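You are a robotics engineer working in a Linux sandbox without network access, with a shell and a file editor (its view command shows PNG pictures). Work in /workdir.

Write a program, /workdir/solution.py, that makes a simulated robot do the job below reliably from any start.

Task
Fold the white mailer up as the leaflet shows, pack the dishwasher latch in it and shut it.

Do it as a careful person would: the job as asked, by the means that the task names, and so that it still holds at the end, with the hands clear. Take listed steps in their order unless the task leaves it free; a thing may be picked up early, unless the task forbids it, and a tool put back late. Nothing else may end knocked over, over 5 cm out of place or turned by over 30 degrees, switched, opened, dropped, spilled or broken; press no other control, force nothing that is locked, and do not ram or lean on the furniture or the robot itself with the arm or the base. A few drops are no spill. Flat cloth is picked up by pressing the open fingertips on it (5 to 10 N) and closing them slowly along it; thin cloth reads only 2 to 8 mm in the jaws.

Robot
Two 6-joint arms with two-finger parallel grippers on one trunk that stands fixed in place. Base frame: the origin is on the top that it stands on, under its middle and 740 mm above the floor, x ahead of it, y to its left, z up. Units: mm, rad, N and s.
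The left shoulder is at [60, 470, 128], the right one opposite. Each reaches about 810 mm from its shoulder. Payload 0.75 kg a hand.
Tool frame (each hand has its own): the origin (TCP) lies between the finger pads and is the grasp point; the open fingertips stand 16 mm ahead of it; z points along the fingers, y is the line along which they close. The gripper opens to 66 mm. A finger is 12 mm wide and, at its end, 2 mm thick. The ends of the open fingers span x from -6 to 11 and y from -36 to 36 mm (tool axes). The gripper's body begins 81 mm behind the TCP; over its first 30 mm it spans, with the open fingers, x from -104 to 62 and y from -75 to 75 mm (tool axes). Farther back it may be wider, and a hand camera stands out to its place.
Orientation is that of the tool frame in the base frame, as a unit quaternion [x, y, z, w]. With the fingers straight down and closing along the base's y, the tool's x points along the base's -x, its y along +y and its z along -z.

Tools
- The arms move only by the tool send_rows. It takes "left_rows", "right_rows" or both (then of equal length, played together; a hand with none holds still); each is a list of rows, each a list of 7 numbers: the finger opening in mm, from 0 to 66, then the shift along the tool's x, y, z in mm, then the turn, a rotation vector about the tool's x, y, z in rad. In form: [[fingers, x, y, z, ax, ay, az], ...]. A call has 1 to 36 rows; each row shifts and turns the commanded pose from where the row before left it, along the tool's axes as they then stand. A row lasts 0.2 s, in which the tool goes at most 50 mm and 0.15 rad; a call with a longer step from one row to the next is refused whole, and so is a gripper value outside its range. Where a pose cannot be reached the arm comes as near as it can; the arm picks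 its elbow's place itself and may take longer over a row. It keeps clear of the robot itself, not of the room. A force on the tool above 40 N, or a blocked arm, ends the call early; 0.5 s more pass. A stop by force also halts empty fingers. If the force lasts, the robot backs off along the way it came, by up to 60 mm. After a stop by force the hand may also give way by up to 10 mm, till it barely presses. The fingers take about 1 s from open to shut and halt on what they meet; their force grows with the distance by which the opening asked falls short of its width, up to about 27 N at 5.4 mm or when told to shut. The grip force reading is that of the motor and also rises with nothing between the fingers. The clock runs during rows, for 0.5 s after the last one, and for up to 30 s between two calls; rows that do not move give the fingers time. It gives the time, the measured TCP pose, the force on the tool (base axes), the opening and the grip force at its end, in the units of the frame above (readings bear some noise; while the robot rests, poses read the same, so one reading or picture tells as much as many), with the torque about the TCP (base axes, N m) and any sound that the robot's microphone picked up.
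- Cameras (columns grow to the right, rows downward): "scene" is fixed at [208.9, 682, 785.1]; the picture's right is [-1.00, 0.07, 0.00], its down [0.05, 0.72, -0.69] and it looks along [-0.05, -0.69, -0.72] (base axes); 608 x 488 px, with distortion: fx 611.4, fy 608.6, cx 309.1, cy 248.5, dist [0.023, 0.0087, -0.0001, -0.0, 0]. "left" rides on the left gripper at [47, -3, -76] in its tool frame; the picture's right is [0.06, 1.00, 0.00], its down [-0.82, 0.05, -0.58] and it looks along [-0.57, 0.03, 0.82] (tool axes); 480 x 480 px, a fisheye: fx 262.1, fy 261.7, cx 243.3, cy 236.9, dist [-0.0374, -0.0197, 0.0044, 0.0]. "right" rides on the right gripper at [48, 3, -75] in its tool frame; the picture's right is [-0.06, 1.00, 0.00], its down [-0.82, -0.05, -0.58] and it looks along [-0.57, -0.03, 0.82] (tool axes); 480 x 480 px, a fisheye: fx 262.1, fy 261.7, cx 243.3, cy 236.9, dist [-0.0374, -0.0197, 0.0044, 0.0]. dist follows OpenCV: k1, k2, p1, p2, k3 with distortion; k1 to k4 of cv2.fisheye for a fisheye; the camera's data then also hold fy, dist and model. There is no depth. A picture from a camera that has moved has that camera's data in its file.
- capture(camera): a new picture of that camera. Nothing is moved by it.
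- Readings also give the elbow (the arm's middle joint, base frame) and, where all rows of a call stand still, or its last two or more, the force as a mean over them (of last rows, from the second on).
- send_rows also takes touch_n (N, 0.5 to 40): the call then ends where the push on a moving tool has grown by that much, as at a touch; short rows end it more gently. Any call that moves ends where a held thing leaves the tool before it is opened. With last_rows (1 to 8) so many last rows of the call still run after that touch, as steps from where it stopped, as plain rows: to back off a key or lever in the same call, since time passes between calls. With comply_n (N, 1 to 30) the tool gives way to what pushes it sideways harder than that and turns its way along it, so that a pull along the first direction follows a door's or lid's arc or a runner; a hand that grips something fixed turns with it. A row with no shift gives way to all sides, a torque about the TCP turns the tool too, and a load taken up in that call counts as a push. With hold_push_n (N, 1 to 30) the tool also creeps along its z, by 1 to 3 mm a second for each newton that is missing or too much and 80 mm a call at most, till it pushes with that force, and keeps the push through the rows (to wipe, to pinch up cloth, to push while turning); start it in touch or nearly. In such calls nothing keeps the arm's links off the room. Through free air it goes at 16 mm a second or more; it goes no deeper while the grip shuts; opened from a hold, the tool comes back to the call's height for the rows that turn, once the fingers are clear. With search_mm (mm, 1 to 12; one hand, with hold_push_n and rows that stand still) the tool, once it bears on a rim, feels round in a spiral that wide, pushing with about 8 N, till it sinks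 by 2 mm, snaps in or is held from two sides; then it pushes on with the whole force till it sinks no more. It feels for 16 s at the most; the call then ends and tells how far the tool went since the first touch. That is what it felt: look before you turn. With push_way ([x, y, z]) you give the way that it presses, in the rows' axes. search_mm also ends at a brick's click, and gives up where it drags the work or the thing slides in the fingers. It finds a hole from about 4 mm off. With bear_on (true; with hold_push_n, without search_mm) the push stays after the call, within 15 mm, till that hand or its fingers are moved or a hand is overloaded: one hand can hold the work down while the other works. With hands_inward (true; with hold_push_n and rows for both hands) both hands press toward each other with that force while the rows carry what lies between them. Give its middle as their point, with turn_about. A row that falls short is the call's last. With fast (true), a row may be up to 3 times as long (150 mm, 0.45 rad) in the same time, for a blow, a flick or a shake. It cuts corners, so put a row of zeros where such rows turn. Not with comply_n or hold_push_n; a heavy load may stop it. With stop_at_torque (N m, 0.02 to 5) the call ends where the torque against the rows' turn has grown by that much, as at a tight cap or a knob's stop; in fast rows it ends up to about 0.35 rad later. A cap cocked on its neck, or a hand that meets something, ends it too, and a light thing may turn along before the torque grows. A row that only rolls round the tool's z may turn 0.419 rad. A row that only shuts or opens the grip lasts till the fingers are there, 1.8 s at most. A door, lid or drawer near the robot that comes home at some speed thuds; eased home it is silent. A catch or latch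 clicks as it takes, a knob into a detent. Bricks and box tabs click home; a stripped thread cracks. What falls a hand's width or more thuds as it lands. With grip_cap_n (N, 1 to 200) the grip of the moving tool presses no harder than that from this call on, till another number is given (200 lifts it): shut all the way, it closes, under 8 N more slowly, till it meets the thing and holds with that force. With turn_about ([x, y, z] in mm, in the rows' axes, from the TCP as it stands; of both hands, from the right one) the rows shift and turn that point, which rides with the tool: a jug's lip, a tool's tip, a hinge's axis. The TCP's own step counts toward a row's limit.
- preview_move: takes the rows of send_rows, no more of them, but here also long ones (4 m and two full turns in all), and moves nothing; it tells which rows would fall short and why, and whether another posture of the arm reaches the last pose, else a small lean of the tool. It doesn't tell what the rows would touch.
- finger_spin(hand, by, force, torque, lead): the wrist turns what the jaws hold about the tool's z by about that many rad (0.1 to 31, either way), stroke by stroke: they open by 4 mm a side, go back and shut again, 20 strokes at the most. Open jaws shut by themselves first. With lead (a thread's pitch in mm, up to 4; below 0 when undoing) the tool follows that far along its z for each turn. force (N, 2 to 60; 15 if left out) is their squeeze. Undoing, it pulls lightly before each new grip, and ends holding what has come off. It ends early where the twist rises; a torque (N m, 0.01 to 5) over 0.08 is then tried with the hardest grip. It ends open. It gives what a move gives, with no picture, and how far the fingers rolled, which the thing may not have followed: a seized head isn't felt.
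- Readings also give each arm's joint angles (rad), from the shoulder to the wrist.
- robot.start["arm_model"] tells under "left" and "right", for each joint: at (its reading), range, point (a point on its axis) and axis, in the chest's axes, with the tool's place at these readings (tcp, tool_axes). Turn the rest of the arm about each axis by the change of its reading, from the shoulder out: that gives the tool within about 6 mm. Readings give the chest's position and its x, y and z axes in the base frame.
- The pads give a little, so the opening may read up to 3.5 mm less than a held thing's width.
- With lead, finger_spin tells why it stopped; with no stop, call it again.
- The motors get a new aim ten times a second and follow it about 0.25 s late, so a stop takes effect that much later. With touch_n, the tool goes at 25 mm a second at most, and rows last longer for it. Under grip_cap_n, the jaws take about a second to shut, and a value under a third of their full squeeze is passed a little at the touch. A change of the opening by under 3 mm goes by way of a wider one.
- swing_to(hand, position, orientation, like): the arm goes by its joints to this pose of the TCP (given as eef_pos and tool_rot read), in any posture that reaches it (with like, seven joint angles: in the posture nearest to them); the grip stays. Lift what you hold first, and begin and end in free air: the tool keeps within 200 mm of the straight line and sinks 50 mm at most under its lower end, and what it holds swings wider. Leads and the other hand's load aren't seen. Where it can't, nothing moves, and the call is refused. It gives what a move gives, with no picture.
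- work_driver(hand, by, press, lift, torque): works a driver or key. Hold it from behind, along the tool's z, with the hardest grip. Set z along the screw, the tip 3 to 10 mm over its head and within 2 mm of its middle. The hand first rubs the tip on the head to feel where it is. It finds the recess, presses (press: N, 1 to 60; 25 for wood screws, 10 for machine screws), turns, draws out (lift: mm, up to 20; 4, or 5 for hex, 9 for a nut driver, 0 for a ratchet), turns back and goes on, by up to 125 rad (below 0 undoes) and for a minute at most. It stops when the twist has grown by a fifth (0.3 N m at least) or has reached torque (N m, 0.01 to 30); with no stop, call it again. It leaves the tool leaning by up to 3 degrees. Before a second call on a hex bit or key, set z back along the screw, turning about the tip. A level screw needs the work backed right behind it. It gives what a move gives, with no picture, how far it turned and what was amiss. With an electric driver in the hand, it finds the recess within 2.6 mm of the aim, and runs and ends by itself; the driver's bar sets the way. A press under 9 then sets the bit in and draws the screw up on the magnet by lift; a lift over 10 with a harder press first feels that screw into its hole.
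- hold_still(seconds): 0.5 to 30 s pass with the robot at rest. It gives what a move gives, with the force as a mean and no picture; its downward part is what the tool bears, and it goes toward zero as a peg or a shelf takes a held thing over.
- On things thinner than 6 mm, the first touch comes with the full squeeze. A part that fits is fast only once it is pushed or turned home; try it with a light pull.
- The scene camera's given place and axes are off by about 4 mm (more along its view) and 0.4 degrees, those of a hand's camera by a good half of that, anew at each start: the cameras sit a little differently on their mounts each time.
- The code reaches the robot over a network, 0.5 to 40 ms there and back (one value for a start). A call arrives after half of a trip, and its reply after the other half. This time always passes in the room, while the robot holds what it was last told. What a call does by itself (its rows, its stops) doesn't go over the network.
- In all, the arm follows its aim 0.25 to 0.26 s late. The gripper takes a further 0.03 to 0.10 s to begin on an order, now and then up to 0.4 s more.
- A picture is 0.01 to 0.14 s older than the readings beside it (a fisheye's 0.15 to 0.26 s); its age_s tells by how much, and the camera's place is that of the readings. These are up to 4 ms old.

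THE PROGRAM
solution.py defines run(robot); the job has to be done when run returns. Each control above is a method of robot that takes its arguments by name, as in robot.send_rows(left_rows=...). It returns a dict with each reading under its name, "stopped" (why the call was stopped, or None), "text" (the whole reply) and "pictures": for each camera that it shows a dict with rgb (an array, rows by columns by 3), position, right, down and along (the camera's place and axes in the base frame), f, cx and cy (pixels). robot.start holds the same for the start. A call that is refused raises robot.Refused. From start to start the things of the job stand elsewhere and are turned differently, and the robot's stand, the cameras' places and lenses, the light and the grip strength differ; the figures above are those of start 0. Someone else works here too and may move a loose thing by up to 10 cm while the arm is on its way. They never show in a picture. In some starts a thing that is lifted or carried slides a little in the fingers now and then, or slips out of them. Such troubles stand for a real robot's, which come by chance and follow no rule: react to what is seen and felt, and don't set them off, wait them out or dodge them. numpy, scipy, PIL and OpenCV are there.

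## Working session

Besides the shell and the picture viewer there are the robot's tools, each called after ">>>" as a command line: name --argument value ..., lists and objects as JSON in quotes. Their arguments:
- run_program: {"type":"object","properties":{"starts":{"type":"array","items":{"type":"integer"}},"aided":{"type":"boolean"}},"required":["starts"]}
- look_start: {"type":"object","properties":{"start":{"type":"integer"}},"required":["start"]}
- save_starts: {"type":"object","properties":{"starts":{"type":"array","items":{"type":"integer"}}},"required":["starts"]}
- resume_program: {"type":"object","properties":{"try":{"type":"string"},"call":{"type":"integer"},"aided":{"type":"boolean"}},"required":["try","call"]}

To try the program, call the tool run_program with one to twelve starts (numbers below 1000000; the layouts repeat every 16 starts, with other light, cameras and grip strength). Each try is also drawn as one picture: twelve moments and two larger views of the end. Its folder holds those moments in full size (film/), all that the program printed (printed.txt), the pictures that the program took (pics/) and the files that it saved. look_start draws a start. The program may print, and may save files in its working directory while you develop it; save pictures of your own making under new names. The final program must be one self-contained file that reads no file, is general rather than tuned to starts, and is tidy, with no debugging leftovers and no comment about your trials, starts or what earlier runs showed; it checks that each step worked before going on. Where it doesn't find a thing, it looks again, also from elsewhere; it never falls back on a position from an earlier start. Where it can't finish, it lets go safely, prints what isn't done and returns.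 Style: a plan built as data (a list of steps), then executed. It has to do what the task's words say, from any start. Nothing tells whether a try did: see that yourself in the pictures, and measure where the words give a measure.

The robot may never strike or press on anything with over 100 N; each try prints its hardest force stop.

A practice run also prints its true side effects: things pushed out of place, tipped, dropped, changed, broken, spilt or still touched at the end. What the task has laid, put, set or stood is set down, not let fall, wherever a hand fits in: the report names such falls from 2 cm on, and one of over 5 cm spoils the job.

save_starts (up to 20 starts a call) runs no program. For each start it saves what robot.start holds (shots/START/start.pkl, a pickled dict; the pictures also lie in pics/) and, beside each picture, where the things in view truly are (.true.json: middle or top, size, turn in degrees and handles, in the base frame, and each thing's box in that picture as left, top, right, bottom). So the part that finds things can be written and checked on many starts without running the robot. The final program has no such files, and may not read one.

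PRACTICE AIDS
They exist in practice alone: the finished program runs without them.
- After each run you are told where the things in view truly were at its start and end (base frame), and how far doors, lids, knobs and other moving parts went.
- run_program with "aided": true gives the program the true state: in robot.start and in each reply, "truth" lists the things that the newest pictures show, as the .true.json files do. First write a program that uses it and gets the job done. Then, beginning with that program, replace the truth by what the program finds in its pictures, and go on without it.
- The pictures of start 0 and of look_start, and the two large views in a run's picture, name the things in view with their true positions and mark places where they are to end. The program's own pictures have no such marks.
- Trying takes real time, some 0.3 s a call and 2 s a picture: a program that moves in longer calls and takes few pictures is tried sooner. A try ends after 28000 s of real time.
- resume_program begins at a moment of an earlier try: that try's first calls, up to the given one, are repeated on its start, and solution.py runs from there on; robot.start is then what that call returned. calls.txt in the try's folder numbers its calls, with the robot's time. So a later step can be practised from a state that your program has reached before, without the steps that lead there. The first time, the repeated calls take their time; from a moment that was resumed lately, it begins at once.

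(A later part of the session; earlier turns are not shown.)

```bash
cd /workdir; cat src/p3*
```

```text
# ---------------------------------------------------------------- looking and handling

EYE = (47, 0, -76)  # the camera, in tool axes
SIGHT = np.array([-0.2, 0, 0.98])  # a line of sight that passes clear of the fingers
# tilt, azimuth from the arm's own heading, roll and distance, for the left hand
CALIBRATION_VIEWS = [(0, 0, 0, 310), (20, 0, 45, 310), (40, -45, 90, 230), (40, -45, 135, 230), (55, -45, 90, 310),
                     (55, -45, 0, 310), (55, -45, -45, 310), (55, -45, -90, 310), (20, -45, -135, 230),
                     (0, -90, -90, 310)]
SECOND_VIEWS = [(55, 0, 90, 310), (40, -15, 135, 230), (40, -45, 90, 230), (55, -45, 0, 310), (20, -45, -135, 230)]
# tilt, azimuth and distance of the left hand's views between the steps, the best first
LOOKOUTS = [(36, -125, 400), (40, -110, 390), (46, -95, 380), (52, -80, 370), (58, -70, 380)]


def view(target, R, distance):
    return Pose(target - distance * R @ SIGHT, R, OPEN, at=EYE)


def in_reach(hand, pose):
    return any(leeway(q) > 0.1 and q[2] > 0.45 for q in inverse(hand, pose.tcp, pose.R))


class Job:
    """What is known of the scene, and moves in the mailer's frame.

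    Steps are written for the + side, whose 'near' hand is the left one; with side -1 they are mirrored.
    """

    def __init__(self, robot):
        self.robot, self.arms = robot, Arms(robot)
        self.place = self.latch = self.edge = None
        self.shape, self.expected, self.side = {}, {}, 1
        self.series, self.places = [], []

    def hand(self, role):
        return 'left' if (role == 'near') == (self.side > 0) else 'right'

    def name(self, panel):
        """The panel's full name; one that comes in a pair is taken on the near side."""
        return panel if panel in PANELS else panel + ('+' if self.side > 0 else '-')

    def angle(self, panel):
        return self.shape.get(self.name(panel), 0)

    def named(self, angles):
        return {**self.shape, **{self.name(panel): angle for panel, angle in angles.items()}}

    def lies_at(self, place, tolerance):
        return np.all(abs(np.subtract(self.place, place)) < tolerance)

    def world(self, pose, place=None):
        origin, axes = frame(place or self.place)
        return (pose if self.side > 0 else pose.mirrored()).turned(axes).shifted(*origin)

    def go(self, speed=120, **paths):
        self.arms.move(speed, **{self.hand(role): list(map(self.world, path)) for role, path in paths.items()})

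    def swing_hand(self, hand, path):
        obstacles = [mailer_points(self.place, shape) for shape in (self.shape, self.expected) if self.place]
        self.arms.swing(hand, path, np.vstack([np.zeros((0, 3)), *obstacles]))

    def stand_aside(self, hand):
        self.swing_hand(hand, [Pose([260, 400 * SIDE[hand], 260], tool(0, 0, 0), OPEN)])

    def swing(self, **paths):
        for role, path in paths.items():
            self.swing_hand(self.hand(role), list(map(self.world, path)))

    def carry(self, speed, goal, **poses):
        """Take the mailer to the goal with the hands at these poses on it."""
        way = [Place(*np.add(self.place, np.subtract(goal, self.place) * share)) for share in (0.25, 0.5, 0.75, 1)]
        self.arms.move(speed, **{self.hand(role): [self.world(pose, place) for place in way]
                                 for role, pose in poses.items()})
        self.place = goal

    def hold_down(self, role, pose, force=25):
        """From just above, touch the mailer and press on it."""
        self.go(**{role: [pose.shifted(z=12)]})
        self.go(30, **{role: [pose.pressing(2), pose.pressing(force)]})
        require(abs(self.arms.arm[self.hand(role)].miss()[2]) < 9, 'the holding hand missed its spot')

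    def gap(self, role):
        return self.arms.arm[self.hand(role)].gap

    def shots(self, *hands):
        self.arms.wait(0.5)
        return [Shot(self.arms.arm[hand], self.robot.capture(camera=hand)['pictures'][hand]) for hand in hands]

    def to_lookouts(self, skip=0):
        for hand in (self.hand('near'), self.hand('far')):
            target = np.array([self.place.x - 20, self.place.y, 25])
            views = [view(target, tool(tilt, SIDE[hand] * azimuth, SIDE[hand] * -135), distance)
                     for tilt, azimuth, distance in LOOKOUTS]
            views = [pose for pose in views if in_reach(hand, pose)]
            require(views, f'the {hand} hand has no view of the mailer')
            self.swing_hand(hand, [views[skip % len(views)]])

    def look(self):
        """Measure the mailer's place and shape."""
        for attempt in range(3):
            self.to_lookouts(attempt)
            found = track(self.shots(*SIDE), self.edge, self.place, self.expected, self.shape)
            if found:
                self.place, self.shape = found
                self.expected = self.shape
                return
        raise Failed('the mailer is not seen')

    def back_off(self):
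        """Let go of whatever is held and draw both hands out along their fingers."""
        self.arms.settle()
        for hand, arm in self.arms.arm.items():
            if arm.pose.p[2] < 170:
                free = arm.pose.but(gap=min(OPEN, arm.gap + 14) if arm.gap > 0.7 else 0)
                out = free.shifted(*(-70 * free.R[:, 2]))
                self.arms.move(60, **{hand: [free, out, out.shifted(z=max(0, 110 - out.p[2]))]})


# ---------------------------------------------------------------- finding the things

def calibration_series(job, views):
    """Sight the flat blank from many postures of each arm, and calibrate the arms on it."""
    for hand, s in SIDE.items():
        job.stand_aside(OTHER[hand])
        for tilt, azimuth, roll, distance in views:
            origin, axes = frame(job.place)
            target = origin - 20 * axes[:, 0]
            x, y, _ = target - shoulder(hand)
            pose = view(target, tool(tilt, np.degrees(np.arctan2(y, x)) + s * azimuth, s * roll), distance)
            if in_reach(hand, pose):
                try:
                    job.swing_hand(hand, [pose])
                except Failed:
                    job.arms.settle()
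                    continue
                add_sightings(job, job.shots(hand))
    job.to_lookouts()
    misfits = add_sightings(job, job.shots(*SIDE))
    require(len(misfits) and misfits.max() < 7, 'the pictures of the blank disagree')


def add_sightings(job, shots):
    misfits = np.array([])
    for shot in shots:
        known = sum(sighting.shot.arm is shot.arm for sighting in sum(job.series, []))
        sighting = sight_blank(shot, [job.place] + [search_blank(shot)[1]] * (known < 3))
        if sighting:
            job.series[-1].append(sighting)
            job.places, misfits = calibrate(job.arms.arm, job.series, job.places)
            job.place = job.places[-1]
    return misfits


def survey(job, attempt):
    """Pictures of the whole table from high up; each attempt looks from elsewhere."""
    x, y, tilt = [(240, 230, -15), (300, 150, -25), (200, 320, -5)][attempt % 3]
    for hand, s in SIDE.items():
        job.swing_hand(hand, [Pose([x, y * s, 310], tool(tilt, 0, 0), OPEN)])
    return job.shots(*SIDE)


def find_mailer(job):
    for attempt in range(3):
        shots = survey(job, attempt)
        share, job.place = max(map(search_blank, shots))
        if share > 0.4:
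            break
    require(share > 0.4, 'the blank is not seen')
    job.series, job.places = [[]], [job.place]
    add_sightings(job, shots)
    calibration_series(job, CALIBRATION_VIEWS)
    shots += [sighting.shot for sighting in job.series[0][-2:]]
    for attempt in range(1, 3):
        job.edge = table_edge(shots)
        if job.edge:
            break
        shots += survey(job, attempt)
    require(job.edge, 'no edge of the table is in reach')
    job.latch = max(map(search_latch, shots))[1]


def over_latch(place, z, gap):
    return Pose([place.x, place.y, z], tool(0, 0, 0), gap).but(R=Rz(place.yaw) @ tool(0, 0, 0))


def hover_over_latch(job):
    """Bring the left hand over the latch, wherever that now lies."""
    for attempt in range(6):
        if job.latch:
            job.swing_hand('left', [over_latch(job.latch, 110, OPEN), over_latch(job.latch, 9, OPEN)])
            share, seen = search_latch(job.shots('left')[0], job.latch)
            steady = np.hypot(*np.subtract(seen, job.latch)[:2]) < 15
            job.latch = seen if share > 0.45 else None
            if job.latch and steady:
                return
        else:
            share, seen = max(map(search_latch, survey(job, attempt)))
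            job.latch = seen if share > 0.4 else None
    raise Failed('the latch is not seen')


def grasp_latch(job, height):
    hover_over_latch(job)
    job.arms.move(80, left=[over_latch(job.latch, z, OPEN) for z in (60, 9)])
    job.arms.move(left=[over_latch(job.latch, 9, 0)])
    job.arms.move(60, left=[over_latch(job.latch, height, 0)])
    require_latch_held(job)


def require_latch_held(job):
    require(33 < job.arms.arm['left'].gap < 45, 'the latch is not in the fingers')


# ---------------------------------------------------------------- the steps

def put_latch_aside(job):
    """The hands work low over the table in front, so the latch has to lie farther back."""
    if job.latch.x < 110 and job.latch.y > 190:
        return
    grasp_latch(job, 20)
    spot = Place(90, 290, -45)
    job.arms.move(80, left=[over_latch(spot, 20, 0)])
    job.arms.move(30, left=[over_latch(spot, 9, 0)])
    require_latch_held(job)
    job.latch = spot
    job.arms.move(80, left=[over_latch(spot, 9, OPEN), over_latch(spot, 110, OPEN)])


def slide_to_edge(job):
    """Both hands press on the blank and slide it till the front wall overhangs the table's edge."""
    shift = np.clip(-130 - job.place.y, 0, 55)  # keeps the right hand away from its own shoulder
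    tip = Pose([30, 110, 4], tool(15, -90, -90))
    tips = dict(near=tip.shifted(y=shift), far=tip.mirrored().shifted(y=shift))

    def both(z=0, force=0):
        return {role: [pose.shifted(z=z).pressing(force)] for role, pose in tips.items()}

    goal = Place(job.edge - np.interp(job.edge, [260, 410], [58, 88]), -165, 0)
    job.swing(**both(70))
    job.go(80, **both(6))
    job.go(30, **both(force=8))
    job.carry(40, goal, **{role: pose.pressing(8) for role, pose in tips.items()})
    job.go(30, **both(4))
    job.go(**both(70))
    job.look()
    require(job.lies_at(goal, (10, 30, 7)), 'the blank did not come along')


def refine_calibration(job):
    job.series, job.places = [job.series[0], []], [job.places[0], job.place]
    calibration_series(job, SECOND_VIEWS)


def fold_front(job):
    """One hand holds the base down, a finger of the other goes under the overhang and lifts it."""
    def under(angle, reach=42, force=0, tilt=35):
        R = tool(tilt, 180, 90)
        x, z = [56.5, 1.5] + reach * heading(angle) - 1.5 * heading(angle + 90)
        fx, fz = force * heading(angle + 90)
        return Pose([x, 25, z], R, 36, [fx, 0, fz], finger(R, [1, 0, 0], 36))

    holder = Pose([-22, -48, 4], tool(25, 42, 180), OPEN)
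    job.swing(far=[holder.shifted(z=86), holder], near=[under(50, 95, tilt=25), under(-15, 62, tilt=46), under(90)])
    job.hold_down('far', holder)
    job.go(near=[under(12, 64, tilt=42)])
    job.go(40, near=[under(-12, 62, tilt=46), under(-18, 43, tilt=46)])
    job.go(60, near=[under(0, force=2, tilt=46), under(15, force=5, tilt=46), under(30, force=6, tilt=45),
                     *(under(angle, force=7) for angle in range(50, 146, 15)), under(148, force=10)])
    job.arms.wait(25)
    job.go(60, near=[under(angle) for angle in range(140, 60, -15)])
    job.go(near=[under(55, 70), under(65, 100, tilt=20)],
           far=[holder.shifted(z=6), holder.shifted(z=86), holder.shifted(-38, -152, 116)])


def front_grip(angle, reach=36, gap=0):
    """Astride the front wall, which stands at this angle, with the TCP `reach` up from its hinge."""
    x, z = [56.5, 1.5] + reach * heading(angle)
    return Pose([x, 22, z], tool(90 - angle, 180, 90), gap, at=(0, 0, 0))


def side_grip(reach=36, gap=0, x=19):
    """Astride the finished side wall."""
    return Pose([x, 90, reach + 4], tool(0, -90, -90), gap, at=(0, 0, 0))


def rolled(pose, angle, y, rise):
    """The pose turned about a line on the table that runs along x."""
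    return pose.shifted(y=-y).turned(Rx(angle)).shifted(y=y, z=rise)


def move_mailer(job, goal, by):
    """Carry the mailer by a standing wall to where both hands reach what comes next."""
    grip = side_grip if by == 'side' else lambda *a: front_grip(job.angle('front'), *a)
    goal = Place(*goal)._replace(x=min(goal[0], job.edge - 55))
    job.stand_aside(job.hand('far'))
    job.swing_hand(job.hand('near'), [job.world(grip(110, 38)), job.world(grip()), job.world(grip(), goal)])
    job.go(near=[grip(36, 38)])
    job.go(near=[grip()])
    job.go(40, near=[grip().shifted(z=8)])
    job.carry(80, goal, near=grip().shifted(z=8))
    job.go(30, near=[grip()])
    job.go(near=[grip(36, 38), grip(110, 38)])
    job.look()
    require(job.lies_at(goal, (15, 15, 7)), 'the mailer did not come along')


def fold_back(job):
    """With the blank tilted by its front wall, a finger goes under the lid and folds the back wall up."""
    def under(angle, force=0, y=None):
        gap, y = np.interp(angle, [20, 80], [OPEN, 36]), y or np.interp(angle, [40, 100], [90, 72])
        R = tool(58, -90, -90) @ Rz(-np.clip(angle, 0, 90))
        c, s = heading(angle)
        up = np.array([s, 0, c])
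        slope = np.tan(np.arcsin(heading(58)[0] * max(c, 0)))  # of the finger's flank, which meets the wing's edge
        return Pose([-56.5 - 112 * c, y, 1.5 + 112 * s] - up * (1.5 + (123 - y) * slope), R, gap, force * up,
                    finger(R, -up, gap))

    def low(y, z):
        return under(0).but(p=[-168, y, z])

    def grip(*arguments):
        return front_grip(job.angle('front'), *arguments).mirrored()

    tilted = rolled(grip(), 9, -123, 21)
    job.swing(near=[low(140, 60), low(140, 8), *map(under, range(20, 140, 20))], far=[grip(110, 40), grip(), tilted])
    job.go(near=[low(140, 8)], far=[grip(36, 40)])
    job.go(far=[grip()])
    job.go(40, far=[tilted])
    job.go(60, near=[low(90, 8), low(90, 14)])
    job.go(40, far=[grip()])
    job.go(far=[grip(36, 40), grip(85, 40)])
    on_base, on_side = Pose([10, -45, 4], tool(20, 80, 180), 40), Pose([17, -122, 4], tool(32, 90, 180), 34)
    job.swing(far=[on_base.shifted(z=96), on_base])
    job.hold_down('far', on_base)
    job.go(60, near=[under(angle, 2) for angle in (20, 40, 60, 82)])
    job.arms.wait(15)
    job.go(60, near=[under(60), under(36)])
    job.go(far=[on_side.shifted(y=77, z=11), on_side.shifted(z=21)])  # makes room for the lid to come over
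    job.hold_down('far', on_side)
    job.go(60, near=[under(angle, 2) for angle in (50, 65, 80, 100, 115, 130)] + [under(142, 3)])
    job.arms.wait(25)
    job.go(60, near=[under(angle) for angle in (130, 110, 90, 78)])
    job.go(near=[under(78, y=160)], far=[on_side.shifted(z=6), on_side.shifted(y=-48, z=96)])
    job.go(far=[on_side.shifted(73, -108, 136)])


ON_BASE = Pose([3, -19, 4], tool(25, 118, 195))
ABOVE_BASE = [ON_BASE.shifted(z=6), ON_BASE.shifted(z=26), ON_BASE.shifted(y=-24, z=106)]


def hold_base(job):
    job.swing(far=[ABOVE_BASE[-1], ON_BASE])
    job.hold_down('far', ON_BASE)


def fold_ears(job):
    """A fingertip sweeps each ear far inward, so that it springs back to square."""
    turns = [0, 45, 90, 130, 170]
    ears = [('front', 1, 157, [75, 80, 85, 95, 110], [32, 32, 34, 36, 42]),
            ('back', -1, 150, [95, 65, 58, 45, 42], [42, 38, 36, 34, 38])]
    hold_base(job)
    for wall, sign, farthest, azimuths, tilts in ears:
        def against(turn, force=0):
            c, s = heading(turn)
            out = np.array([sign * c, s, 0])
            lean = 17 / np.tan(np.radians(job.angle(wall)))
            return Pose([sign * (56.5 + lean - 38 * s), 90 + 38 * c, 17] + 5 * out,
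                        tool(np.interp(turn, turns, tilts), np.interp(turn, turns, azimuths) - 180, 180), 0, -force * out)

        beside = against(-25).shifted(y=45)
        job.swing(near=[beside.shifted(z=70), against(0), against(90), against(170)])
        job.go(near=[beside.shifted(z=10), against(-20)])
        job.go(60, near=[against(turn, 2 + (turn > 90)) for turn in (*range(0, 150, 15), farthest)])
        job.arms.wait(10)
        job.go(80, near=[*map(against, range(150, 89, -15)), against(80).shifted(y=90, z=30)])
    behind = Pose([-115, 108, 105], tool(50, -90, 180))  # the back wall has given way: push it upright by the wing
    job.go(near=[behind.shifted(95, 62), behind.shifted(0, 62), behind])
    job.go(60, near=[behind.shifted(63), behind.shifted(30), behind.shifted(30, 62), behind.shifted(115, 92)])
    job.go(far=ABOVE_BASE)


def under_side(angle, reach, force=0, tilt=50, x=10):
    """The outer finger of the open hand under the outer side wall."""
    R = tool(tilt, -90, -90)
    y, z = [93.4, 1.5] + reach * heading(angle) - 1.5 * heading(angle + 90)
    return Pose([x, y, z], R, OPEN, [0, *force * heading(angle + 90)], finger(R, [0, 1, 0], OPEN))


def crease_side(job, by):
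    """With the blank tilted, a finger goes under the side wall; the hand grips it there and creases its top."""
    def grip(*arguments):
        return (side_grip(*arguments) if by == 'side' else front_grip(job.angle('front'), *arguments)).mirrored()

    def astride(wall, top, gap=0, back=-1):
        y, z = [93.4, 1.5] + 51 * heading(wall) + back * heading(top)
        return Pose([10, y, z], tool(90 - top, -90, -90), gap)

    if job.angle('top') > 28:
        return
    upright = grip() if by == 'side' else front_grip(88).mirrored()
    tilted = rolled(upright, 8, -95, 2) if by == 'side' else rolled(upright, 6, -201, 2)
    job.swing(far=[grip(100, 40), grip()],
              near=[under_side(15, 150, tilt=40), under_side(5, 70), under_side(90, 42, tilt=55), astride(60, 100)])
    job.go(far=[grip(36, 40)], near=[under_side(3, 125)])
    job.go(far=[grip()])
    job.go(40, far=[tilted])
    job.go(60, near=[under_side(5, 75)])
    job.go(40, far=[upright])
    job.go(far=[upright.but(gap=40), upright.but(gap=40).shifted(z=64)])
    hold_base(job)
    job.go(60, near=[under_side(20, 62, 1), astride(27, 40, 36)])
    job.go(near=[astride(27, 40)])
    job.go(60, near=[astride(22, 65), astride(14, 90), astride(8, 113)])
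    job.arms.wait(8)
    job.go(60, near=[astride(20, 108), astride(40, 104), astride(55, 108), astride(35, 96)])
    job.go(near=[astride(28, 88, 36), astride(28, 88, 36, 85)])
    job.go(far=ABOVE_BASE)


def roll_side_over(job):
    """The outer finger raises the side wall, the other rolls its inner half over; a press locks the tabs."""
    def jaws(inner, outer, gap, push):
        dy, dz = np.subtract(inner, outer)
        R, width = tool(np.degrees(np.arctan2(dz, -dy)), -90, -90), np.hypot(dy, dz)
        return Pose([10, *outer], R, width if gap is None else gap, [0, *push], finger(R, [0, 1, 0], width))

    def rolling(wall, bend, push, reach=21, gap=None):
        hinge = np.array([93.4, 1.5])
        outer = hinge + reach * heading(wall) + 1.5 * heading(wall - 90)
        knee = hinge + 51 * heading(wall) + 6.7 * heading(wall + min(bend, 100))
        y, z = knee + 31 * heading(wall + bend) + 1.5 * heading(wall + bend - 90)
        return jaws((y, max(z, outer[1])), outer, gap, push)

    def pinch(y, z, gap, push=(0, 0)):
        return jaws((y - max(gap, 10), z), (y, z), gap, push)

    clicks = job.arms.clicks
    if job.angle('top') + job.angle('inner') < 155:
        outside = under_side(0, 0).but(p=[10, 155, 12])
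        job.swing(near=[outside.shifted(y=45, z=90), outside, under_side(88, 42), pinch(96, 9, 27)])
        hold_base(job)
        job.go(near=[outside.shifted(y=45, z=63), outside])
        job.go(60, near=[under_side(14, 43)] + [under_side(angle, 42, 4) for angle in (30, 45, 60, 75, 88)])
        job.go(40, near=[rolling(86, 64, (-5, 0), 40, 46), rolling(85, 82, (-3, -4), 35, 46),
                         rolling(84, 98, (-1, -8), gap=46), rolling(84, 120, (-1, -9))])
        job.go(far=ABOVE_BASE)
        job.go(40, near=[pinch(96, 21, 27, (-4, -7)), pinch(96, 9, 27, (-4, -8)), pinch(94, 9, 0, (-3, -3))])
        job.arms.wait(2)
        require(6 < job.gap('near') < 11, 'the inner wall does not lie against the outer one')
        job.go(40, near=[pinch(102, 10, 24)])
        job.go(near=[pinch(102, 75, 24), pinch(102, 95, 24).shifted(x=25)])
    job.stand_aside(job.hand('far'))
    for x in (20, 5, 32):
        on_top = Pose([x, 88.5, 54], Ry(18) @ tool(0, -90, 0))
        job.swing(near=[on_top.shifted(20, 0, 40), on_top])
        job.hold_down('near', on_top, 28)
        job.go(near=[on_top.shifted(z=6), on_top.shifted(20, 0, 56)])
        if job.arms.clicks > clicks:
            job.shape = job.expected
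            return
    raise Failed('the tabs did not click home')


def fold_wing(job):
    """A fingertip sweeps the lid's wing far inward, so that it springs back to a little past square."""
    def against(turn, force=0):
        c, s = heading(turn)
        out, turns = np.array([-c, s, 0]), [0, 45, 90, 130, 170]
        lean = 93.5 / np.tan(np.radians(job.angle('back')))
        R = tool(np.interp(turn, turns, [68, 68, 66, 64, 62]), np.interp(turn, turns, [112, 95, 75, 60, 45]) - 180, 180)
        return Pose([-56 - lean + 29 * s, 82 + 29 * c, 95] + 4.5 * out, R, 0, -force * out)

    holder = Pose([4, -25, 4], tool(14, 160, 168))
    above = [holder.shifted(z=6), holder.shifted(z=26), holder.shifted(16, 0, 106)]
    job.swing(far=[above[-1], holder])
    job.hold_down('far', holder)
    job.swing(near=[against(-30).shifted(y=60), against(0), against(90), against(160)])
    job.go(near=[against(-25)])
    job.go(50, near=[against(turn, 6) for turn in (*range(0, 151, 15), 162)])
    job.arms.wait(20)
    job.go(80, near=[*map(against, range(150, 74, -15)), against(75).shifted(y=80)])
    job.go(far=above)


def pack_latch(job):
    def inside(z, gap=0, aside=(0, 0)):
        return job.world(Pose([-2 + 0.2 * (z - 17), 0, z], Ry(15) @ tool(0, -90, 0), gap).shifted(*aside))

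    job.stand_aside('right')
    grasp_latch(job, 85)
    job.arms.move(left=[inside(85, aside=(30, 220)), inside(85)])
    require_latch_held(job)
    job.arms.move(40, left=[inside(16)])
    require_latch_held(job)
    job.arms.move(80, left=[inside(16, 48), inside(110, 48), inside(130, OPEN)])
    search_latch(job.shots('left')[0], job.place)
    place = job.place
    job.look()
    require(job.lies_at(place, (12, 12, 8)), 'the box has moved')


ON_RIM = Pose([5, 89, 54], tool(42, -90, -90))
ABOVE_RIM = [ON_RIM.shifted(z=6), ON_RIM.shifted(y=45, z=46)]


def lid_edge(lid):
    """x and z of the hinge between the lid and its tuck flap."""
    return [-56, 52.7] + 110.3 * heading(90 - lid)


def lid_lean(job):
    return job.angle('back') + job.angle('lid') - 90


def crease_lid(job):
    """The hand grips the tuck flap, creases it, and with it the lid's hinge."""
    def astride(tuck, lid=lid_lean(job), gap=0, back=-1, force=0):
        x, z = lid_edge(lid) + back * heading(90 - lid - tuck)
        return Pose([x, -45, z], tool(lid + tuck, 180, 90), gap).pressing(force)

    tuck = job.angle('tuck')
    job.swing(near=[ABOVE_RIM[-1], ON_RIM], far=[astride(tuck + 5, gap=40, back=70), *map(astride, (0, 60, 110))])
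    job.hold_down('near', ON_RIM, 22)
    job.go(far=[astride(tuck + 3, gap=40, back=10), astride(tuck, gap=40)])
    job.go(far=[astride(tuck)])
    job.go(60, far=[astride(turn, force=6) for turn in (30, 60, 95) if turn > tuck])
    job.go(60, far=[astride(100 - lid, lid, force=3) for lid in (10, 20, 30, 40, 48, 58)])
    job.arms.wait(5)
    job.go(80, far=[astride(42, 45), astride(42, 28)])
    job.go(far=[astride(42, 28, 30), astride(42, 28, 30, 60)], near=ABOVE_RIM)


def shut_lid(job):
    """The front finger bends the tuck flap in behind the front wall, then the other presses the lid home."""
    def on_lid(lid, clear=0):
        return lid_edge(lid) - 40 * heading(90 - lid) + (1.5 + clear) * heading(180 - lid)

    def guiding(lid, tuck, clear=5, back=0, loaded=True, extra=0):
        down, out = heading(90 - lid - tuck), heading(180 - lid - tuck)
        tip = lid_edge(lid) + 33 * down + 1.5 * out
        dx, dz = tip - on_lid(lid, clear)
        R, gap = tool(np.degrees(np.arctan2(-dz, dx)), 180, 90), min(OPEN, np.hypot(dx, dz))
        # the force that balances the moments in both creases, within what friction bears
        tuck_moment, lid_moment = np.clip((tuck - 43) * 7, 0, 280), np.clip((lid - 26) * 10, 0, 290)
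        normal, (c, s) = tuck_moment / 33, heading(tuck)
        shear = np.clip(((lid_moment - tuck_moment) / 110 - normal * c) / s, -0.6 * normal, 0.6 * normal)
        fx, fz = loaded * (shear * down - normal * out) - extra * heading(180 - lid)
        return Pose([tip[0], -35, tip[1]] - back * R[:, 2], R, gap, [fx, 0, fz], finger(R, [1, 0, 0], gap))

    def pressing(lid, force, tilt=0, gap=62, clear=0):
        (x, z), R = on_lid(lid, clear), tool(tilt, 180, 90)
        return Pose([x, -35, z], R, gap, at=finger(R, [-1, 0, 0], gap)).pressing(force)

    lid, tuck = lid_lean(job), job.angle('tuck')
    path = [guiding(*np.maximum(angles, (lid + 2, tuck + 2)))
            for angles in ((32, 46), (44, 56), (50, 70), (53, 85), (55, 100), (57, 116), (65, 116), (70, 114))]
    job.swing(near=[ABOVE_RIM[-1], ON_RIM], far=[guiding(lid, tuck, 8, 45, False), *path])
    job.hold_down('near', ON_RIM, 22)
    job.go(60, far=[guiding(lid, tuck, 8, 8, False)])
    job.go(40, far=path + [guiding(72, 110, -1, extra=2), pressing(75, 5, 5, 50), pressing(80, 6), pressing(90, 14)])
    job.arms.wait(25)
    job.go(40, far=[pressing(90, 0, clear=7)])
    job.go(far=[pressing(90, 0, clear=80)], near=ABOVE_RIM)


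# ---------------------------------------------------------------- the plan

# `folds` gives, for each panel that the step folds, the least, the usual and the greatest angle that it may rest at.
Step = namedtuple('Step', 'title action side arguments folds', defaults=(1, {}, {}))
WALL, EAR = (65, 84, 110), (60, 90, 120)
CREASED = {'outer': (5, 19, 80), 'top': (28, 58, 125)}
LOCKED = {'outer': (78, 90, 102), 'top': (60, 87, 120), 'inner': (60, 93, 120),
          'front ear': (60, 90, 120), 'back ear': (60, 90, 120)}
TRIES = 3
PLAN = [
    Step('find the mailer and the latch', find_mailer),
    Step('put the latch aside', put_latch_aside),
    Step('slide the blank to the edge of the table', slide_to_edge),
    Step('refine the calibration', refine_calibration),
    Step('fold the front wall up', fold_front, -1, folds={'front': WALL}),
    Step('turn the lid to the right hand', move_mailer, -1, dict(goal=(215, -110, 40), by='front')),
    Step('fold the back wall up', fold_back, -1, folds={'back': WALL}),
    Step('turn the left side to the hands', move_mailer, -1, dict(goal=(215, -110, -25), by='front')),
    Step('fold the left ears in', fold_ears, 1, folds={'front ear': EAR, 'back ear': EAR}),
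    Step('crease the left wall', crease_side, 1, dict(by='front'), CREASED),
    Step('roll the left wall over', roll_side_over, 1, folds=LOCKED),
    Step('turn the right side to the hands', move_mailer, 1, dict(goal=(222, -5, 25), by='side')),
    Step('fold the right ears in', fold_ears, -1, folds={'front ear': EAR, 'back ear': EAR}),
    Step('crease the right wall', crease_side, -1, dict(by='side'), CREASED),
    Step('roll the right wall over', roll_side_over, -1, folds=LOCKED),
    Step('fold the right wing in', fold_wing, -1, folds={'wing': (75, 95, 130)}),
    Step('turn the left side to the hands', move_mailer, 1, dict(goal=(195, -35, -25), by='side')),
    Step('fold the left wing in', fold_wing, 1, folds={'wing': (75, 95, 130)}),
    Step('pack the latch', pack_latch),
    Step('crease the lid', crease_lid, folds={'lid': (10, 26, 50), 'tuck': (25, 43, 70)}),
    Step('shut the lid', shut_lid, folds={'lid': (83, 90, 100), 'tuck': (60, 90, 120)}),
]


def perform(job, step):
    job.side = step.side
    job.expected = job.named({panel: usual for panel, (_, usual, _) in step.folds.items()})
    step.action(job, **step.arguments)
    if step.folds:
        job.look()
    for panel, (least, _, greatest) in step.folds.items():
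        require(least <= job.angle(panel) <= greatest, f'the {panel} panel rests at {job.angle(panel):.0f} degrees')


def recover(job, number, place):
    """Before a step is tried again: free the hands, look, and fetch the mailer back if it has been moved."""
    job.back_off()
    if number > 0:
        job.look()
        placings = [step for step in PLAN[:number + 1] if step.action in (slide_to_edge, move_mailer)]
        if placings and placings[-1] is not PLAN[number] and not job.lies_at(place, (15, 25, 10)):
            perform(job, placings[-1])


def run(robot):
    job = Job(robot)
    for number, step in enumerate(PLAN):
        place = job.place
        for attempt in range(TRIES):
            try:
                if attempt:
                    recover(job, number, place)
                perform(job, step)
                break
            except Failed as trouble:
                print(f'Trying to {step.title}: {trouble}.')
        else:
            with suppress(Failed):
                job.back_off()
            print('Not done:', '; '.join(left.title for left in PLAN[number:]))
            return
    print('The latch is packed and the mailer is shut.')
```

```bash
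cd /workdir; cat src/p2.py; cat src/p2b.py
```

```text
# ---------------------------------------------------------------- the mailer
# Its frame has the origin under the middle of the base, x toward the front wall and z up.
# A name's + or - tells the side (y). A shape maps panel names to hinge angles.

CARD = 3
Panel = namedtuple('Panel', 'parent hinge axis outline')
Place = namedtuple('Place', 'x y yaw')


def blank():
    panels = {}

    def add(name, parent, hinge, axis, outline):
        panels[name] = Panel(parent, np.array([*hinge, CARD / 2]), np.array([*axis, 0.]), np.array(outline, float))

    def both(half):
        return half + [(x, -y) for x, y in half[::-1]]

    notch = [tuple([107, 0] + 10.3 * heading(180 - a)) for a in (15, 40, 65, 90)]
    add('base', None, (0, 0), (0, 1), both([(56.5, 90), (56.5, 93.4), (-56.5, 93.4), (-56.5, 90)]))
    add('front', 'base', (56.5, 0), (0, -1), both(notch + [(107, 90), (56.5, 90)]))
    add('back', 'base', (-56.5, 0), (0, 1), both([(-56.5, 90), (-107.7, 90), (-107.7, 82)]))
    add('lid', 'back', (-107.7, 0), (0, 1), both([(-107.7, 82), (-218, 82), (-218, 76.5)]))
    add('tuck', 'lid', (-218, 0), (0, 1),
        both([(-218, 76.5), (-245, 76.5), (-253.5, 73.5), (-259.5, 67.5), (-262, 59)]))
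    ear = [(59.5, 90), (104, 90), (103, 116), (88.5, 141), (62.5, 141), (59.5, 138)]
    tabs = [(53.5, 151.1), (51, 198.5), (40, 198.5), (39, 201.5), (20, 201.5), (19, 198.5)]
    for s, side in ((1, '+'), (-1, '-')):
        for name, parent, hinge, outline in (
                ('front ear', 'front', 90, ear),
                ('back ear', 'back', 90, [(-x, y) for x, y in ear[::-1]]),
                ('outer', 'base', 93.4, [(-57, 93.4), (57, 93.4), (57, 144.4), (-57, 144.4)]),
                ('top', 'outer' + side, 144.4, [(-54, 144.4), (54, 144.4), (54, 151.1), (-54, 151.1)]),
                ('inner', 'top' + side, 151.1, tabs + [(-x, y) for x, y in tabs[::-1]]),
                ('wing', 'lid', 82, [(-209.5, 82), (-109.5, 82), (-112, 90), (-118, 98), (-129, 107.5),
                                     (-156, 123), (-196, 123)])):
            add(name + side, parent, (0, s * hinge), (s, 0), [(x, s * y) for x, y in outline][::s])
    return panels


PANELS = blank()
SLOTS = [np.array([(a * 18, b * 83.5), (a * 41, b * 83.5), (a * 41, b * 87.8), (a * 18, b * 87.8)])[::-a * b]
         for a in (1, -1) for b in (1, -1)]


def along(outline, step):
    """Points on a closed outline at most `step` apart, and the edge's direction at each."""
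    points, directions = [], []
    for a, b in zip(outline, np.roll(outline, -1, 0)):
        length = np.linalg.norm(b - a)
        count = int(np.ceil(length / step))
        points += [a + (b - a) * k / count for k in range(count)]
        directions += [(b - a) / length] * count
    return np.array(points), np.array(directions)


def flat_edges():
    """Points on the free edges of the flat blank's upper face, with their outward normals."""
    points, normals = [], []
    for outline, step in [(panel.outline, 4) for panel in PANELS.values()] + [(slot, 2) for slot in SLOTS]:
        for p, t in zip(*along(outline, step)):
            p, n = p + 0.3 * step * t, np.array([t[1], -t[0]])
            if step == 2 or all(cv2.pointPolygonTest(np.float32(panel.outline), tuple(p + 0.5 * n), False) < 0
                                for panel in PANELS.values()):
                points.append([*p, CARD])
                normals.append([*n, 0])
    return np.array(points), np.array(normals)


EDGE_POINTS, EDGE_NORMALS = flat_edges()
RIMS = {name: np.pad(along(panel.outline, 25)[0], ((0, 0), (0, 1))) + [0, 0, CARD / 2]
        for name, panel in PANELS.items()}


def frame(place):
    return np.array([place[0], place[1], 0.]), Rz(place[2])


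def panel_frames(place, shape):
    frames = {None: frame(place)}
    for name, panel in PANELS.items():
        origin, axes = frames[panel.parent]
        R = rot(panel.axis * np.radians(shape.get(name, 0)))
        frames[name] = origin + axes @ (panel.hinge - R @ panel.hinge), axes @ R
    return frames


def mailer_points(place, shape):
    frames = panel_frames(place, shape)
    return np.vstack([rim @ frames[name][1].T + frames[name][0] for name, rim in RIMS.items()])


def mailer_faces(place, shape, eye):
    """The outline of each panel's face that is turned to the eye."""
    frames = panel_frames(place, shape)
    faces = []
    for name, rim in RIMS.items():
        origin, axes = frames[name]
        points = rim @ axes.T + origin
        faces.append(points + axes[:, 2] * CARD / 2 * np.sign((eye - points[0]) @ axes[:, 2]))
    return faces


# ---------------------------------------------------------------- pictures

WORKTOP = (-60, 480), (-480, 480)
LATCH, LATCH_HEIGHT = np.array([(35, 20), (-35, 20), (-35, -20), (35, -20.)]), 24
OPEN_FINGERS = [[(0, 205), (130, 175), (178, 168), (178, 225), (118, 400), (100, 415), (240, 440), (240, 480), (0, 480)],
                [(480, 205), (350, 175), (312, 168), (312, 225), (368, 400), (385, 415), (240, 440), (240, 480), (480, 480)]]


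def sample(image, pixels):
    pixels = np.float32(pixels)
    return cv2.remap(image, pixels[..., 0], pixels[..., 1], cv2.INTER_LINEAR)


class Shot:
    """A picture from a hand's camera, with its pixels sorted into card, wood and dark."""

    def __init__(self, arm, picture):
        self.arm, self.q, self.lens = arm, arm.q.copy(), picture
        p, R = forward(arm.hand, arm.q)
        axes = np.stack([picture['right'], picture['down'], picture['along']], 1)
        self.given = R.T @ (picture['position'] - p), R.T @ Rotation.from_matrix(axes).as_matrix()
        red, green, self.blue = cv2.split(cv2.GaussianBlur(np.float32(picture['rgb']), (0, 0), 0.7))
        free = np.zeros(red.shape, np.uint8)
        cv2.circle(free, (int(picture['cx']), int(picture['cy'])), 262, 1, -1)
        cv2.fillPoly(free, np.int32(OPEN_FINGERS), 0)
        self.free = np.float32(free)
        warmth = np.log((red + 10) / (self.blue + 10))
        woody = (free > 0) & (warmth > 0.5) & (red > 80) & (green > 0.5 * red)
        warm = np.median(warmth[woody]) if woody.any() else 0.9
        pale = (free > 0) & (warmth < 0.4 * warm)
        self.light = green / (np.percentile(green[pale], 95) if pale.any() else 255)
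        lit = self.free * np.clip((self.light - 0.3) / 0.08, 0, 1)
        self.wood = np.clip((warmth / warm - 0.6) / 0.2 + 0.5, 0, 1) * self.free * (red > 55) * (green > 0.5 * red)
        self.card = lit * (1 - self.wood)
        self.dark = (self.free - lit) * (1 - self.wood)

    def camera(self, offsets=None, mount=None):
        """Place and axes of the camera, by the arm's calibration or a trial one."""
        if offsets is None:
            offsets, mount = self.arm.offsets, self.arm.mount
        p, R = forward(self.arm.hand, self.q + offsets)
        return p + R @ (self.given[0] + mount[:3]), R @ rot(mount[3:]) @ self.given[1]

    def project(self, points, camera):
        x, y, z = np.moveaxis((points - camera[0]) @ camera[1], -1, 0)
        r = np.hypot(x, y) + 1e-9
        angle = np.minimum(np.arctan2(r, z), 1.4)
        k = angle * np.polyval([*self.lens['dist'][3::-1], 1], angle ** 2) / r
        return np.stack([self.lens['f'] * x * k + self.lens['cx'], self.lens['fy'] * y * k + self.lens['cy']], -1)

    def from_above(self, image, xs, ys, z=0):
        """The image laid on a level grid; rows run along x."""
        x, y = np.meshgrid(xs, ys, indexing='ij')
        return sample(image, self.project(np.stack([x, y, np.full(x.shape, z)], -1), self.camera()))

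    def ground(self):
        """x and y of the point at table height that each pixel looks at."""
        v, u = np.indices(self.free.shape)
        a, b = (u - self.lens['cx']) / self.lens['f'], (v - self.lens['cy']) / self.lens['fy']
        r = np.hypot(a, b) + 1e-9
        angles = np.linspace(0, 1.4, 100)
        angle = np.interp(r, angles * np.polyval([*self.lens['dist'][3::-1], 1], angles ** 2), angles)
        p, R = self.camera()
        rays = np.stack([a / r * np.sin(angle), b / r * np.sin(angle), np.cos(angle)], -1) @ R.T
        reach = p[2] / np.maximum(-rays[..., 2], 1e-3)
        return p[0] + rays[..., 0] * reach, p[1] + rays[..., 1] * reach


def search(shot, evidence, outlines, cell, z, yaws, zone=WORKTOP):
    """Where in the zone the outlines best have evidence inside and none round them: (share, place)."""
    xs, ys = (np.arange(low, high, cell) for low, high in zone)
    half = int(max(np.linalg.norm(outline, axis=1).max() for outline in outlines) / cell) + 5
    grid = shot.from_above(evidence, *(np.pad(v, half, 'reflect', reflect_type='odd') for v in (xs, ys)), z)
    best = (-1, None)
    for yaw in yaws:
        inside = np.zeros((2 * half + 1,) * 2, np.uint8)
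        for outline in outlines:
            cv2.fillPoly(inside, [np.int32(((outline @ Rz(yaw)[:2, :2].T)[:, ::-1] / cell + half) * 16)], 1, shift=4)
        kernel = np.ones((7, 7), np.uint8)
        band, ring = inside - 0.8 * cv2.erode(inside, kernel), cv2.dilate(inside, kernel) - inside
        template = np.float32(band / band.sum() - ring / ring.sum()) / 2
        _, share, _, (j, i) = cv2.minMaxLoc(cv2.matchTemplate(grid, template, cv2.TM_CCORR))
        if share > best[0]:
            best = share, Place(xs[i], ys[j], yaw)
    return best


def search_blank(shot):
    return search(shot, shot.card - shot.wood, [panel.outline for panel in PANELS.values()], 6., CARD,
                  range(-180, 180, 5))


def search_latch(shot, near=None):
    """The latch's dark body, anywhere on the table or, more finely, near a place."""
    evidence = shot.free * (2 * (1 - shot.wood) * np.clip((0.7 - shot.light) / 0.1, 0, 1) - 1)
    if near is None:
        return search(shot, evidence, [LATCH], 3., LATCH_HEIGHT / 2, range(-135, 45, 10))
    return search(shot, evidence, [LATCH], 1.5, LATCH_HEIGHT, range(-135, 45, 3),
                  [(v - 110, v + 110) for v in near[:2]])


def table_edge(shots):
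    """x of the table's edge ahead of the robot, or None."""
    xs, ys = np.arange(180., 520), np.arange(-400., 300, 10)
    ends = []
    for shot in shots:
        wood, free = (shot.from_above(image, xs, ys) for image in (shot.wood, shot.free))
        wood = cv2.blur(wood, (1, 15))
        fall = (wood[:-16] - wood[16:]) * (cv2.erode(free, np.ones((31, 1)))[8:-8] > 0.9)
        beyond = np.cumsum(wood[::-1], 0)[::-1][16:]
        ends += [xs[8 + i] for j, i in enumerate(fall.argmax(0)) if fall[i, j] > 0.7 and beyond[i, j] < 20]
    ends = np.array(ends)
    agreeing = max((ends[abs(ends - end) < 5] for end in ends), key=len, default=[])
    return np.median(agreeing) if len(agreeing) >= 20 else None


Sighting = namedtuple('Sighting', 'shot camera weight')


def sight_blank(shot, guesses):
    """The camera's pose in the flat blank's frame, fitted to the blank's edges; None if they are not seen."""
    brightness = np.log(shot.blue + 25)
    clear = shot.free - cv2.dilate(cv2.morphologyEx(shot.dark, cv2.MORPH_OPEN, np.ones((13, 13))), np.ones((5, 5)))
    nudges = np.diag([0.1] * 3 + [0.001] * 3)
    damping = np.diag([1 / 6] * 3 + [25] * 3) ** 2

    def moved(camera, step):
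        return rot(step[3:]) @ camera[0] + step[:3], rot(step[3:]) @ camera[1]

    def refine(camera, reaches):
        for reach in reaches:
            pixels = shot.project(EDGE_POINTS, camera)
            t = shot.project(EDGE_POINTS + np.cross(EDGE_NORMALS, [0, 0, 0.5]), camera) - pixels
            normal = np.stack([-t[:, 1], t[:, 0]], 1) / (np.linalg.norm(t, axis=1)[:, None] + 1e-9)
            normal *= np.sign((normal * (shot.project(EDGE_POINTS + EDGE_NORMALS / 2, camera) - pixels)).sum(1))[:, None]
            spacing = 0.5 if reach < 6 else 1
            offsets = np.arange(-reach - 1, reach + 1.01, spacing)
            line = pixels[:, None] + normal[:, None] * offsets[:, None]
            profile = sample(brightness if reach > 3 else shot.blue, line)
            fall = (profile[:, :-2] - profile[:, 2:]) / (2 * spacing) * (sample(clear, line[:, 1:-1]) > 0.9)
            if reach <= 3:
                fall /= profile.mean(1)[:, None] + 25
            liking = np.minimum(fall, 0.25) * np.exp(-0.5 * (offsets[1:-1] / reach) ** 2) + 0.05 * fall
            k = np.clip(liking.argmax(1), 1, fall.shape[1] - 2)
            before, peak, after = (fall[np.arange(len(k)), k + d] for d in (-1, 0, 1))
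            edge = offsets[k + 1] + spacing * np.clip((before - after) / 2 / np.minimum(before - 2 * peak + after, -1e-6), -1, 1)
            visible = sample(clear, pixels[None])[0] > 0.9
            found = visible & (peak > 0.06)
            J = np.stack([((shot.project(EDGE_POINTS, moved(camera, d)) - pixels) * normal).sum(1) / d.sum()
                          for d in nudges], 1)
            step = np.zeros(6)
            for n in range(6):
                weight = found / (1 + ((edge - J @ step) / (0.3 * reach * 0.8 ** n + 0.2)) ** 2) ** 1.5
                information = J.T @ (J * weight[:, None]) + damping
                step = np.linalg.solve(information, J.T @ (weight * edge))
            camera = moved(camera, step)
        return (found & (abs(edge - J @ step) < 1)).sum(), visible.sum(), camera, information

    p, R = shot.camera()
    starts = []
    for origin, axes in map(frame, guesses):
        camera = axes.T @ (p - origin), axes.T @ R
        starts += [moved(camera, np.array([0, 0, z, a, b, 0])) for z, a, b in
                   ((0, 0, 0), (0, 0.05, 0), (0, -0.05, 0), (0, 0, 0.05), (0, 0, -0.05), (12, 0, 0), (-12, 0, 0))]
    rough = max((refine(camera, (24, 16, 10, 6, 4, 4)) for camera in starts), key=lambda fit: fit[0])
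    hits, visible, camera, information = refine(rough[2], (4, 3, 2, 2))
    if hits < max(100, 0.55 * visible):
        return None
    spread = 16 * np.linalg.inv(information) + np.diag([0.5] * 3 + [0.002] * 3) ** 2
    return Sighting(shot, camera, np.linalg.cholesky(np.linalg.inv(spread)).T)


def calibrate(arms, series, places):
    """Set the arms' offsets so that each series of sightings agrees on where the blank lay.

    Gives those places and the misfit of each sighting.
    """
    prior = np.tile([0.025] * 6 + [2.5] * 3 + [0.004] * 3, 2)

    def misfits(x):
        rows = []
        for sightings, (origin, axes) in zip(series, map(frame, x[24:].reshape(-1, 3))):
            for shot, (p, R), weight in sightings:
                own = x[:12] if shot.arm.hand == 'left' else x[12:24]
                eye, eye_axes = shot.camera(own[:6], own[6:])
                turn = axes.T @ eye_axes @ R.T
                rows.append(weight @ np.r_[axes.T @ (eye - origin) - turn @ p, cv2.Rodrigues(turn)[0].ravel()])
        return np.array(rows)

    start = np.concatenate([np.r_[arms[hand].offsets, arms[hand].mount] for hand in SIDE] + places)
    x = least_squares(lambda x: np.r_[misfits(x).ravel(), x[:24] / prior], start, loss='soft_l1', f_scale=2,
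                      x_scale=np.r_[prior, [5, 5, 1] * len(places)], max_nfev=12).x
    for hand, own in zip(SIDE, (x[:12], x[12:24])):
        arms[hand].offsets, arms[hand].mount = own[:6], own[6:]
    return [Place(*place) for place in x[24:].reshape(-1, 3)], np.linalg.norm(misfits(x), axis=1)


# ---------------------------------------------------------------- following the folded mailer
# A state is the mailer's place followed by the angles of HINGES.

HINGES = list(PANELS)[1:]


def panel_map():
    """The number of the panel at each square millimetre of the flat blank, whose middle is at (300, 300)."""
    numbers = np.full((600, 600), 255, np.uint8)
    for number, panel in enumerate(PANELS.values()):
        cv2.fillPoly(numbers, [np.int32((panel.outline[:, ::-1] + 300) * 16)], number, shift=4)
    return numbers


def panel_edges():
    """Points on the panels' outlines, their outward normals, their panels, and the panels joined there."""
    rows = []
    for number, panel in enumerate(PANELS.values()):
        for p, t in zip(*along(panel.outline, 6)):
            p, n = p + t, np.array([t[1], -t[0]])
            rows.append([*p, CARD / 2, *n, 0, number, PANEL_MAP[tuple(np.int32(p + 1.5 * n + 300.5))]])
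    rows = np.array(rows)
    return rows[:, :3], rows[:, 3:6], np.int32(rows[:, 6]), np.int32(rows[:, 7])


def lineage(name):
    return [] if name is None else [name] + lineage(PANELS[name].parent)


PANEL_MAP = panel_map()
OUTLINE, OUTWARD, OWNER, NEIGHBOUR = panel_edges()
TURNS_WITH = np.array([[hinge in lineage(name) for hinge in HINGES] for name in PANELS])


def split(state):
    return Place(*state[:3]), dict(zip(HINGES, state[3:]))


class Silhouette:
    """A picture prepared for comparing with states of the mailer."""

    def __init__(self, shot, edge):
        self.shot, self.camera = shot, shot.camera()
        x, y = shot.ground()
        self.grey = (1 - shot.wood) * np.clip((shot.light - 0.17) / 0.08, 0, 1)
        bright = np.clip((shot.light - 0.5) / 0.1, 0, 1)
        # Only against the bare table is everything pale surely the mailer.
        table = (x > -50) & (x < edge - 4) & (abs(y) < 560) & (np.hypot(x + 30, y) > 90)
        self.evidence = np.float32(shot.free * np.where(table, 2 * self.grey - 1, np.where(
            x > 100, 0.5 * bright * self.grey - shot.wood, self.grey - 1)))
        self.brightness = np.log(shot.blue + 25)

    def mask(self, state):
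        mask = np.zeros(self.evidence.shape, np.uint8)
        for face in mailer_faces(*split(state), self.camera[0]):
            cv2.fillPoly(mask, [np.int32(self.shot.project(face, self.camera) * 16)], 1, shift=4)
        return mask

    def overlap(self, state):
        return self.evidence[self.mask(state) > 0].sum()

    def agreement(self, state):
        """The pixels in and round the mailer's outline that bear the state out, and those that speak against it."""
        mask = self.mask(state)
        inside, around = self.evidence[mask > 0], self.evidence[cv2.dilate(mask, np.ones((31, 31))) > mask]
        return inside.clip(0).sum(), around.clip(0).sum() - inside.clip(None, 0).sum()

    def edges(self, state, reach):
        """For each edge point in sight: how strong the best edge near it is, how many pixels off it lies,
        and how the point moves toward it with the state."""
        frames = list(panel_frames(*split(state)).values())[1:]
        origins, axes = (np.array(part) for part in zip(*frames))
        eye = np.einsum('kji,kj->ki', axes, self.camera[0] - origins)

        def first_hit(points):
            """The share of the way from the eye to each point at which each panel is met."""
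            rays = np.einsum('kji,nj->kni', axes, points - self.camera[0], optimize=True)
            share = (CARD / 2 - eye[:, 2:]) / (rays[..., 2] + 1e-9)
            cell = np.int32(np.clip(eye[:, None, :2] + share[..., None] * rays[..., :2] + 300.5, 0, 599))
            return np.where(PANEL_MAP[cell[..., 0], cell[..., 1]] == np.arange(len(axes))[:, None], share, np.inf).min(0)

        facing = axes[:, :, 2] * np.sign(eye[:, 2:] - CARD / 2)
        points = origins[OWNER] + np.einsum('nij,nj->ni', axes[OWNER], OUTLINE) + facing[OWNER] * CARD / 2
        outward = np.einsum('nij,nj->ni', axes[OWNER], OUTWARD)
        pixels = self.shot.project(points, self.camera)
        slopes = np.stack([self.shot.project(points + d, self.camera) - pixels for d in np.eye(3)], -1)
        t = np.einsum('nij,nj->ni', slopes, np.cross(outward, axes[OWNER, :, 2]))
        normal = np.stack([-t[:, 1], t[:, 0]], 1) / (np.linalg.norm(t, axis=1)[:, None] + 1e-9)
        across = np.einsum('ni,nij->nj', normal, slopes)
        sign = np.sign((across * outward).sum(1))[:, None]
        normal, across = normal * sign, across * sign
        bent = (NEIGHBOUR == 255) | (abs((facing[OWNER] * facing[NEIGHBOUR % 255]).sum(1)) < 0.87)
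        seen = bent & (first_hit(points) > 0.99) & (sample(self.shot.free, pixels[None])[0] > 0.9)
        beyond = across / (across ** 2).sum(1)[:, None]
        rim = np.isinf(first_hit(points + 3 * beyond))
        thick = np.isfinite(first_hit(points - 3 * beyond))
        keep = seen & (thick | ~rim)
        points, pixels, normal, across, rim, t = (a[keep] for a in (points, pixels, normal, across, rim, t))

        offsets = np.arange(-reach - 2, reach + 2.1, 0.5)
        line = pixels[:, None] + normal[:, None] * offsets[:, None]
        grey, brightness, free = (sample(image, line) for image in (self.grey, self.brightness, self.shot.free))
        step = (brightness[:, :-6] - brightness[:, 6:]) / 0.3
        step = np.where(rim[:, None], 0.6 * (grey[:, :-6] - grey[:, 6:]) + 0.4 * np.tanh(step), 0.6 * np.tanh(abs(step)))
        step = step * (free[:, :-6] * free[:, 6:] > 0.9)
        offsets = offsets[3:-3]
        best = (step * np.exp(-0.5 * (offsets / reach) ** 2)).argmax(1)
        near = np.maximum(step - 0.8 * step[np.arange(len(best)), best][:, None], 0) * (abs(offsets - offsets[best, None]) < 2.1)
        offset = (near @ offsets) / (near.sum(1) + 1e-9)
        strength = np.maximum(step[np.arange(len(best)), best], 0)

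        pivots = origins[1:] + np.einsum('kij,kj->ki', axes[1:], [PANELS[name].hinge for name in HINGES])
        spins = np.einsum('kij,kj->ki', axes[1:], [PANELS[name].axis for name in HINGES])
        moment = np.cross(points, across)
        turning = moment @ spins.T - across @ np.cross(spins, pivots).T
        J = np.c_[across[:, :2], np.radians(np.cross(points - origins[0], across)[:, 2]),
                  np.radians(turning) * TURNS_WITH[OWNER[keep]]]
        return strength, offset, J, np.linalg.norm(t, axis=1), rim


def fit_state(views, guess, spread, reaches):
    state = guess
    for reach in reaches:
        strength, offset, J, length, _ = (np.concatenate(part) for part in zip(*(v.edges(state, reach) for v in views)))
        step = np.zeros(len(state))
        for n in range(5):
            weight = strength ** 2 * length / (1 + ((offset - J @ step) / (0.5 * reach * 0.75 ** n + 0.4)) ** 2) ** 1.5
            stiffness = 4 / spread ** 2
            step = np.linalg.solve(J.T @ (J * weight[:, None]) + np.diag(stiffness),
                                   J.T @ (weight * offset) + stiffness * (guess - state))
        state = state + step
    return state


def score(views, state):
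    strength, offset, _, length, rim = (np.concatenate(part) for part in zip(*(v.edges(state, 1.5) for v in views)))
    support = strength * np.exp(-0.5 * (offset / 1.5) ** 2)
    return sum(view.overlap(state) for view in views) + 40 * (support - np.where(rim, 0.4, 0.2)) @ length


def likeness(views, state):
    pro, contra = np.sum([view.agreement(state) for view in views], 0)
    return pro / (pro + contra + 100)


def track(shots, edge, place, expected, before):
    """The mailer's place and shape, near the one expected or the one before; None if it is not seen."""
    views = [Silhouette(shot, edge) for shot in shots]
    expected, before = (np.array([*place, *(shape.get(name, 0) for name in HINGES)]) for shape in (expected, before))
    folding = abs(expected - before) > 0.01
    spread = np.where(folding, 25, np.where(abs(before) > 15, 6, 2.5))
    spread[:3] = 20, 20, 10

    def best(guesses, reaches):
        return max((fit_state(views, guess, spread, reaches) for guess in guesses), key=lambda s: score(views, s))

    def settle(starts):
        shares = (1, 0.5, 0) if folding.any() else (1,)
        state = best([np.r_[start, (before + (expected - before) * share)[3:]] for start in starts for share in shares],
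                     (12, 8, 5, 3, 2))
        for i in np.flatnonzero(folding):
            trials = [np.r_[state[:i], angle, state[i + 1:]] for angle in (state[i], *range(0, 141, 7))]
            state = max(trials, key=lambda trial: score(views, trial))
        return fit_state(views, np.where(folding, state, np.r_[state[:3], before[3:]]), spread, (4, 3, 2, 2))

    state = settle([place])
    if likeness(views, state) < 0.85:
        shifts = np.mgrid[-150:151:20, -150:151:20, -20:21:20].reshape(3, -1).T
        starts = sorted(place + shifts, key=lambda start: -sum(v.overlap(np.r_[start, expected[3:]]) for v in views))
        state = max(state, settle(starts[:3]), key=lambda s: score(views, s))
    track.quality = likeness(views, state)
    return split(state) if likeness(views, state) > 0.78 else None
```

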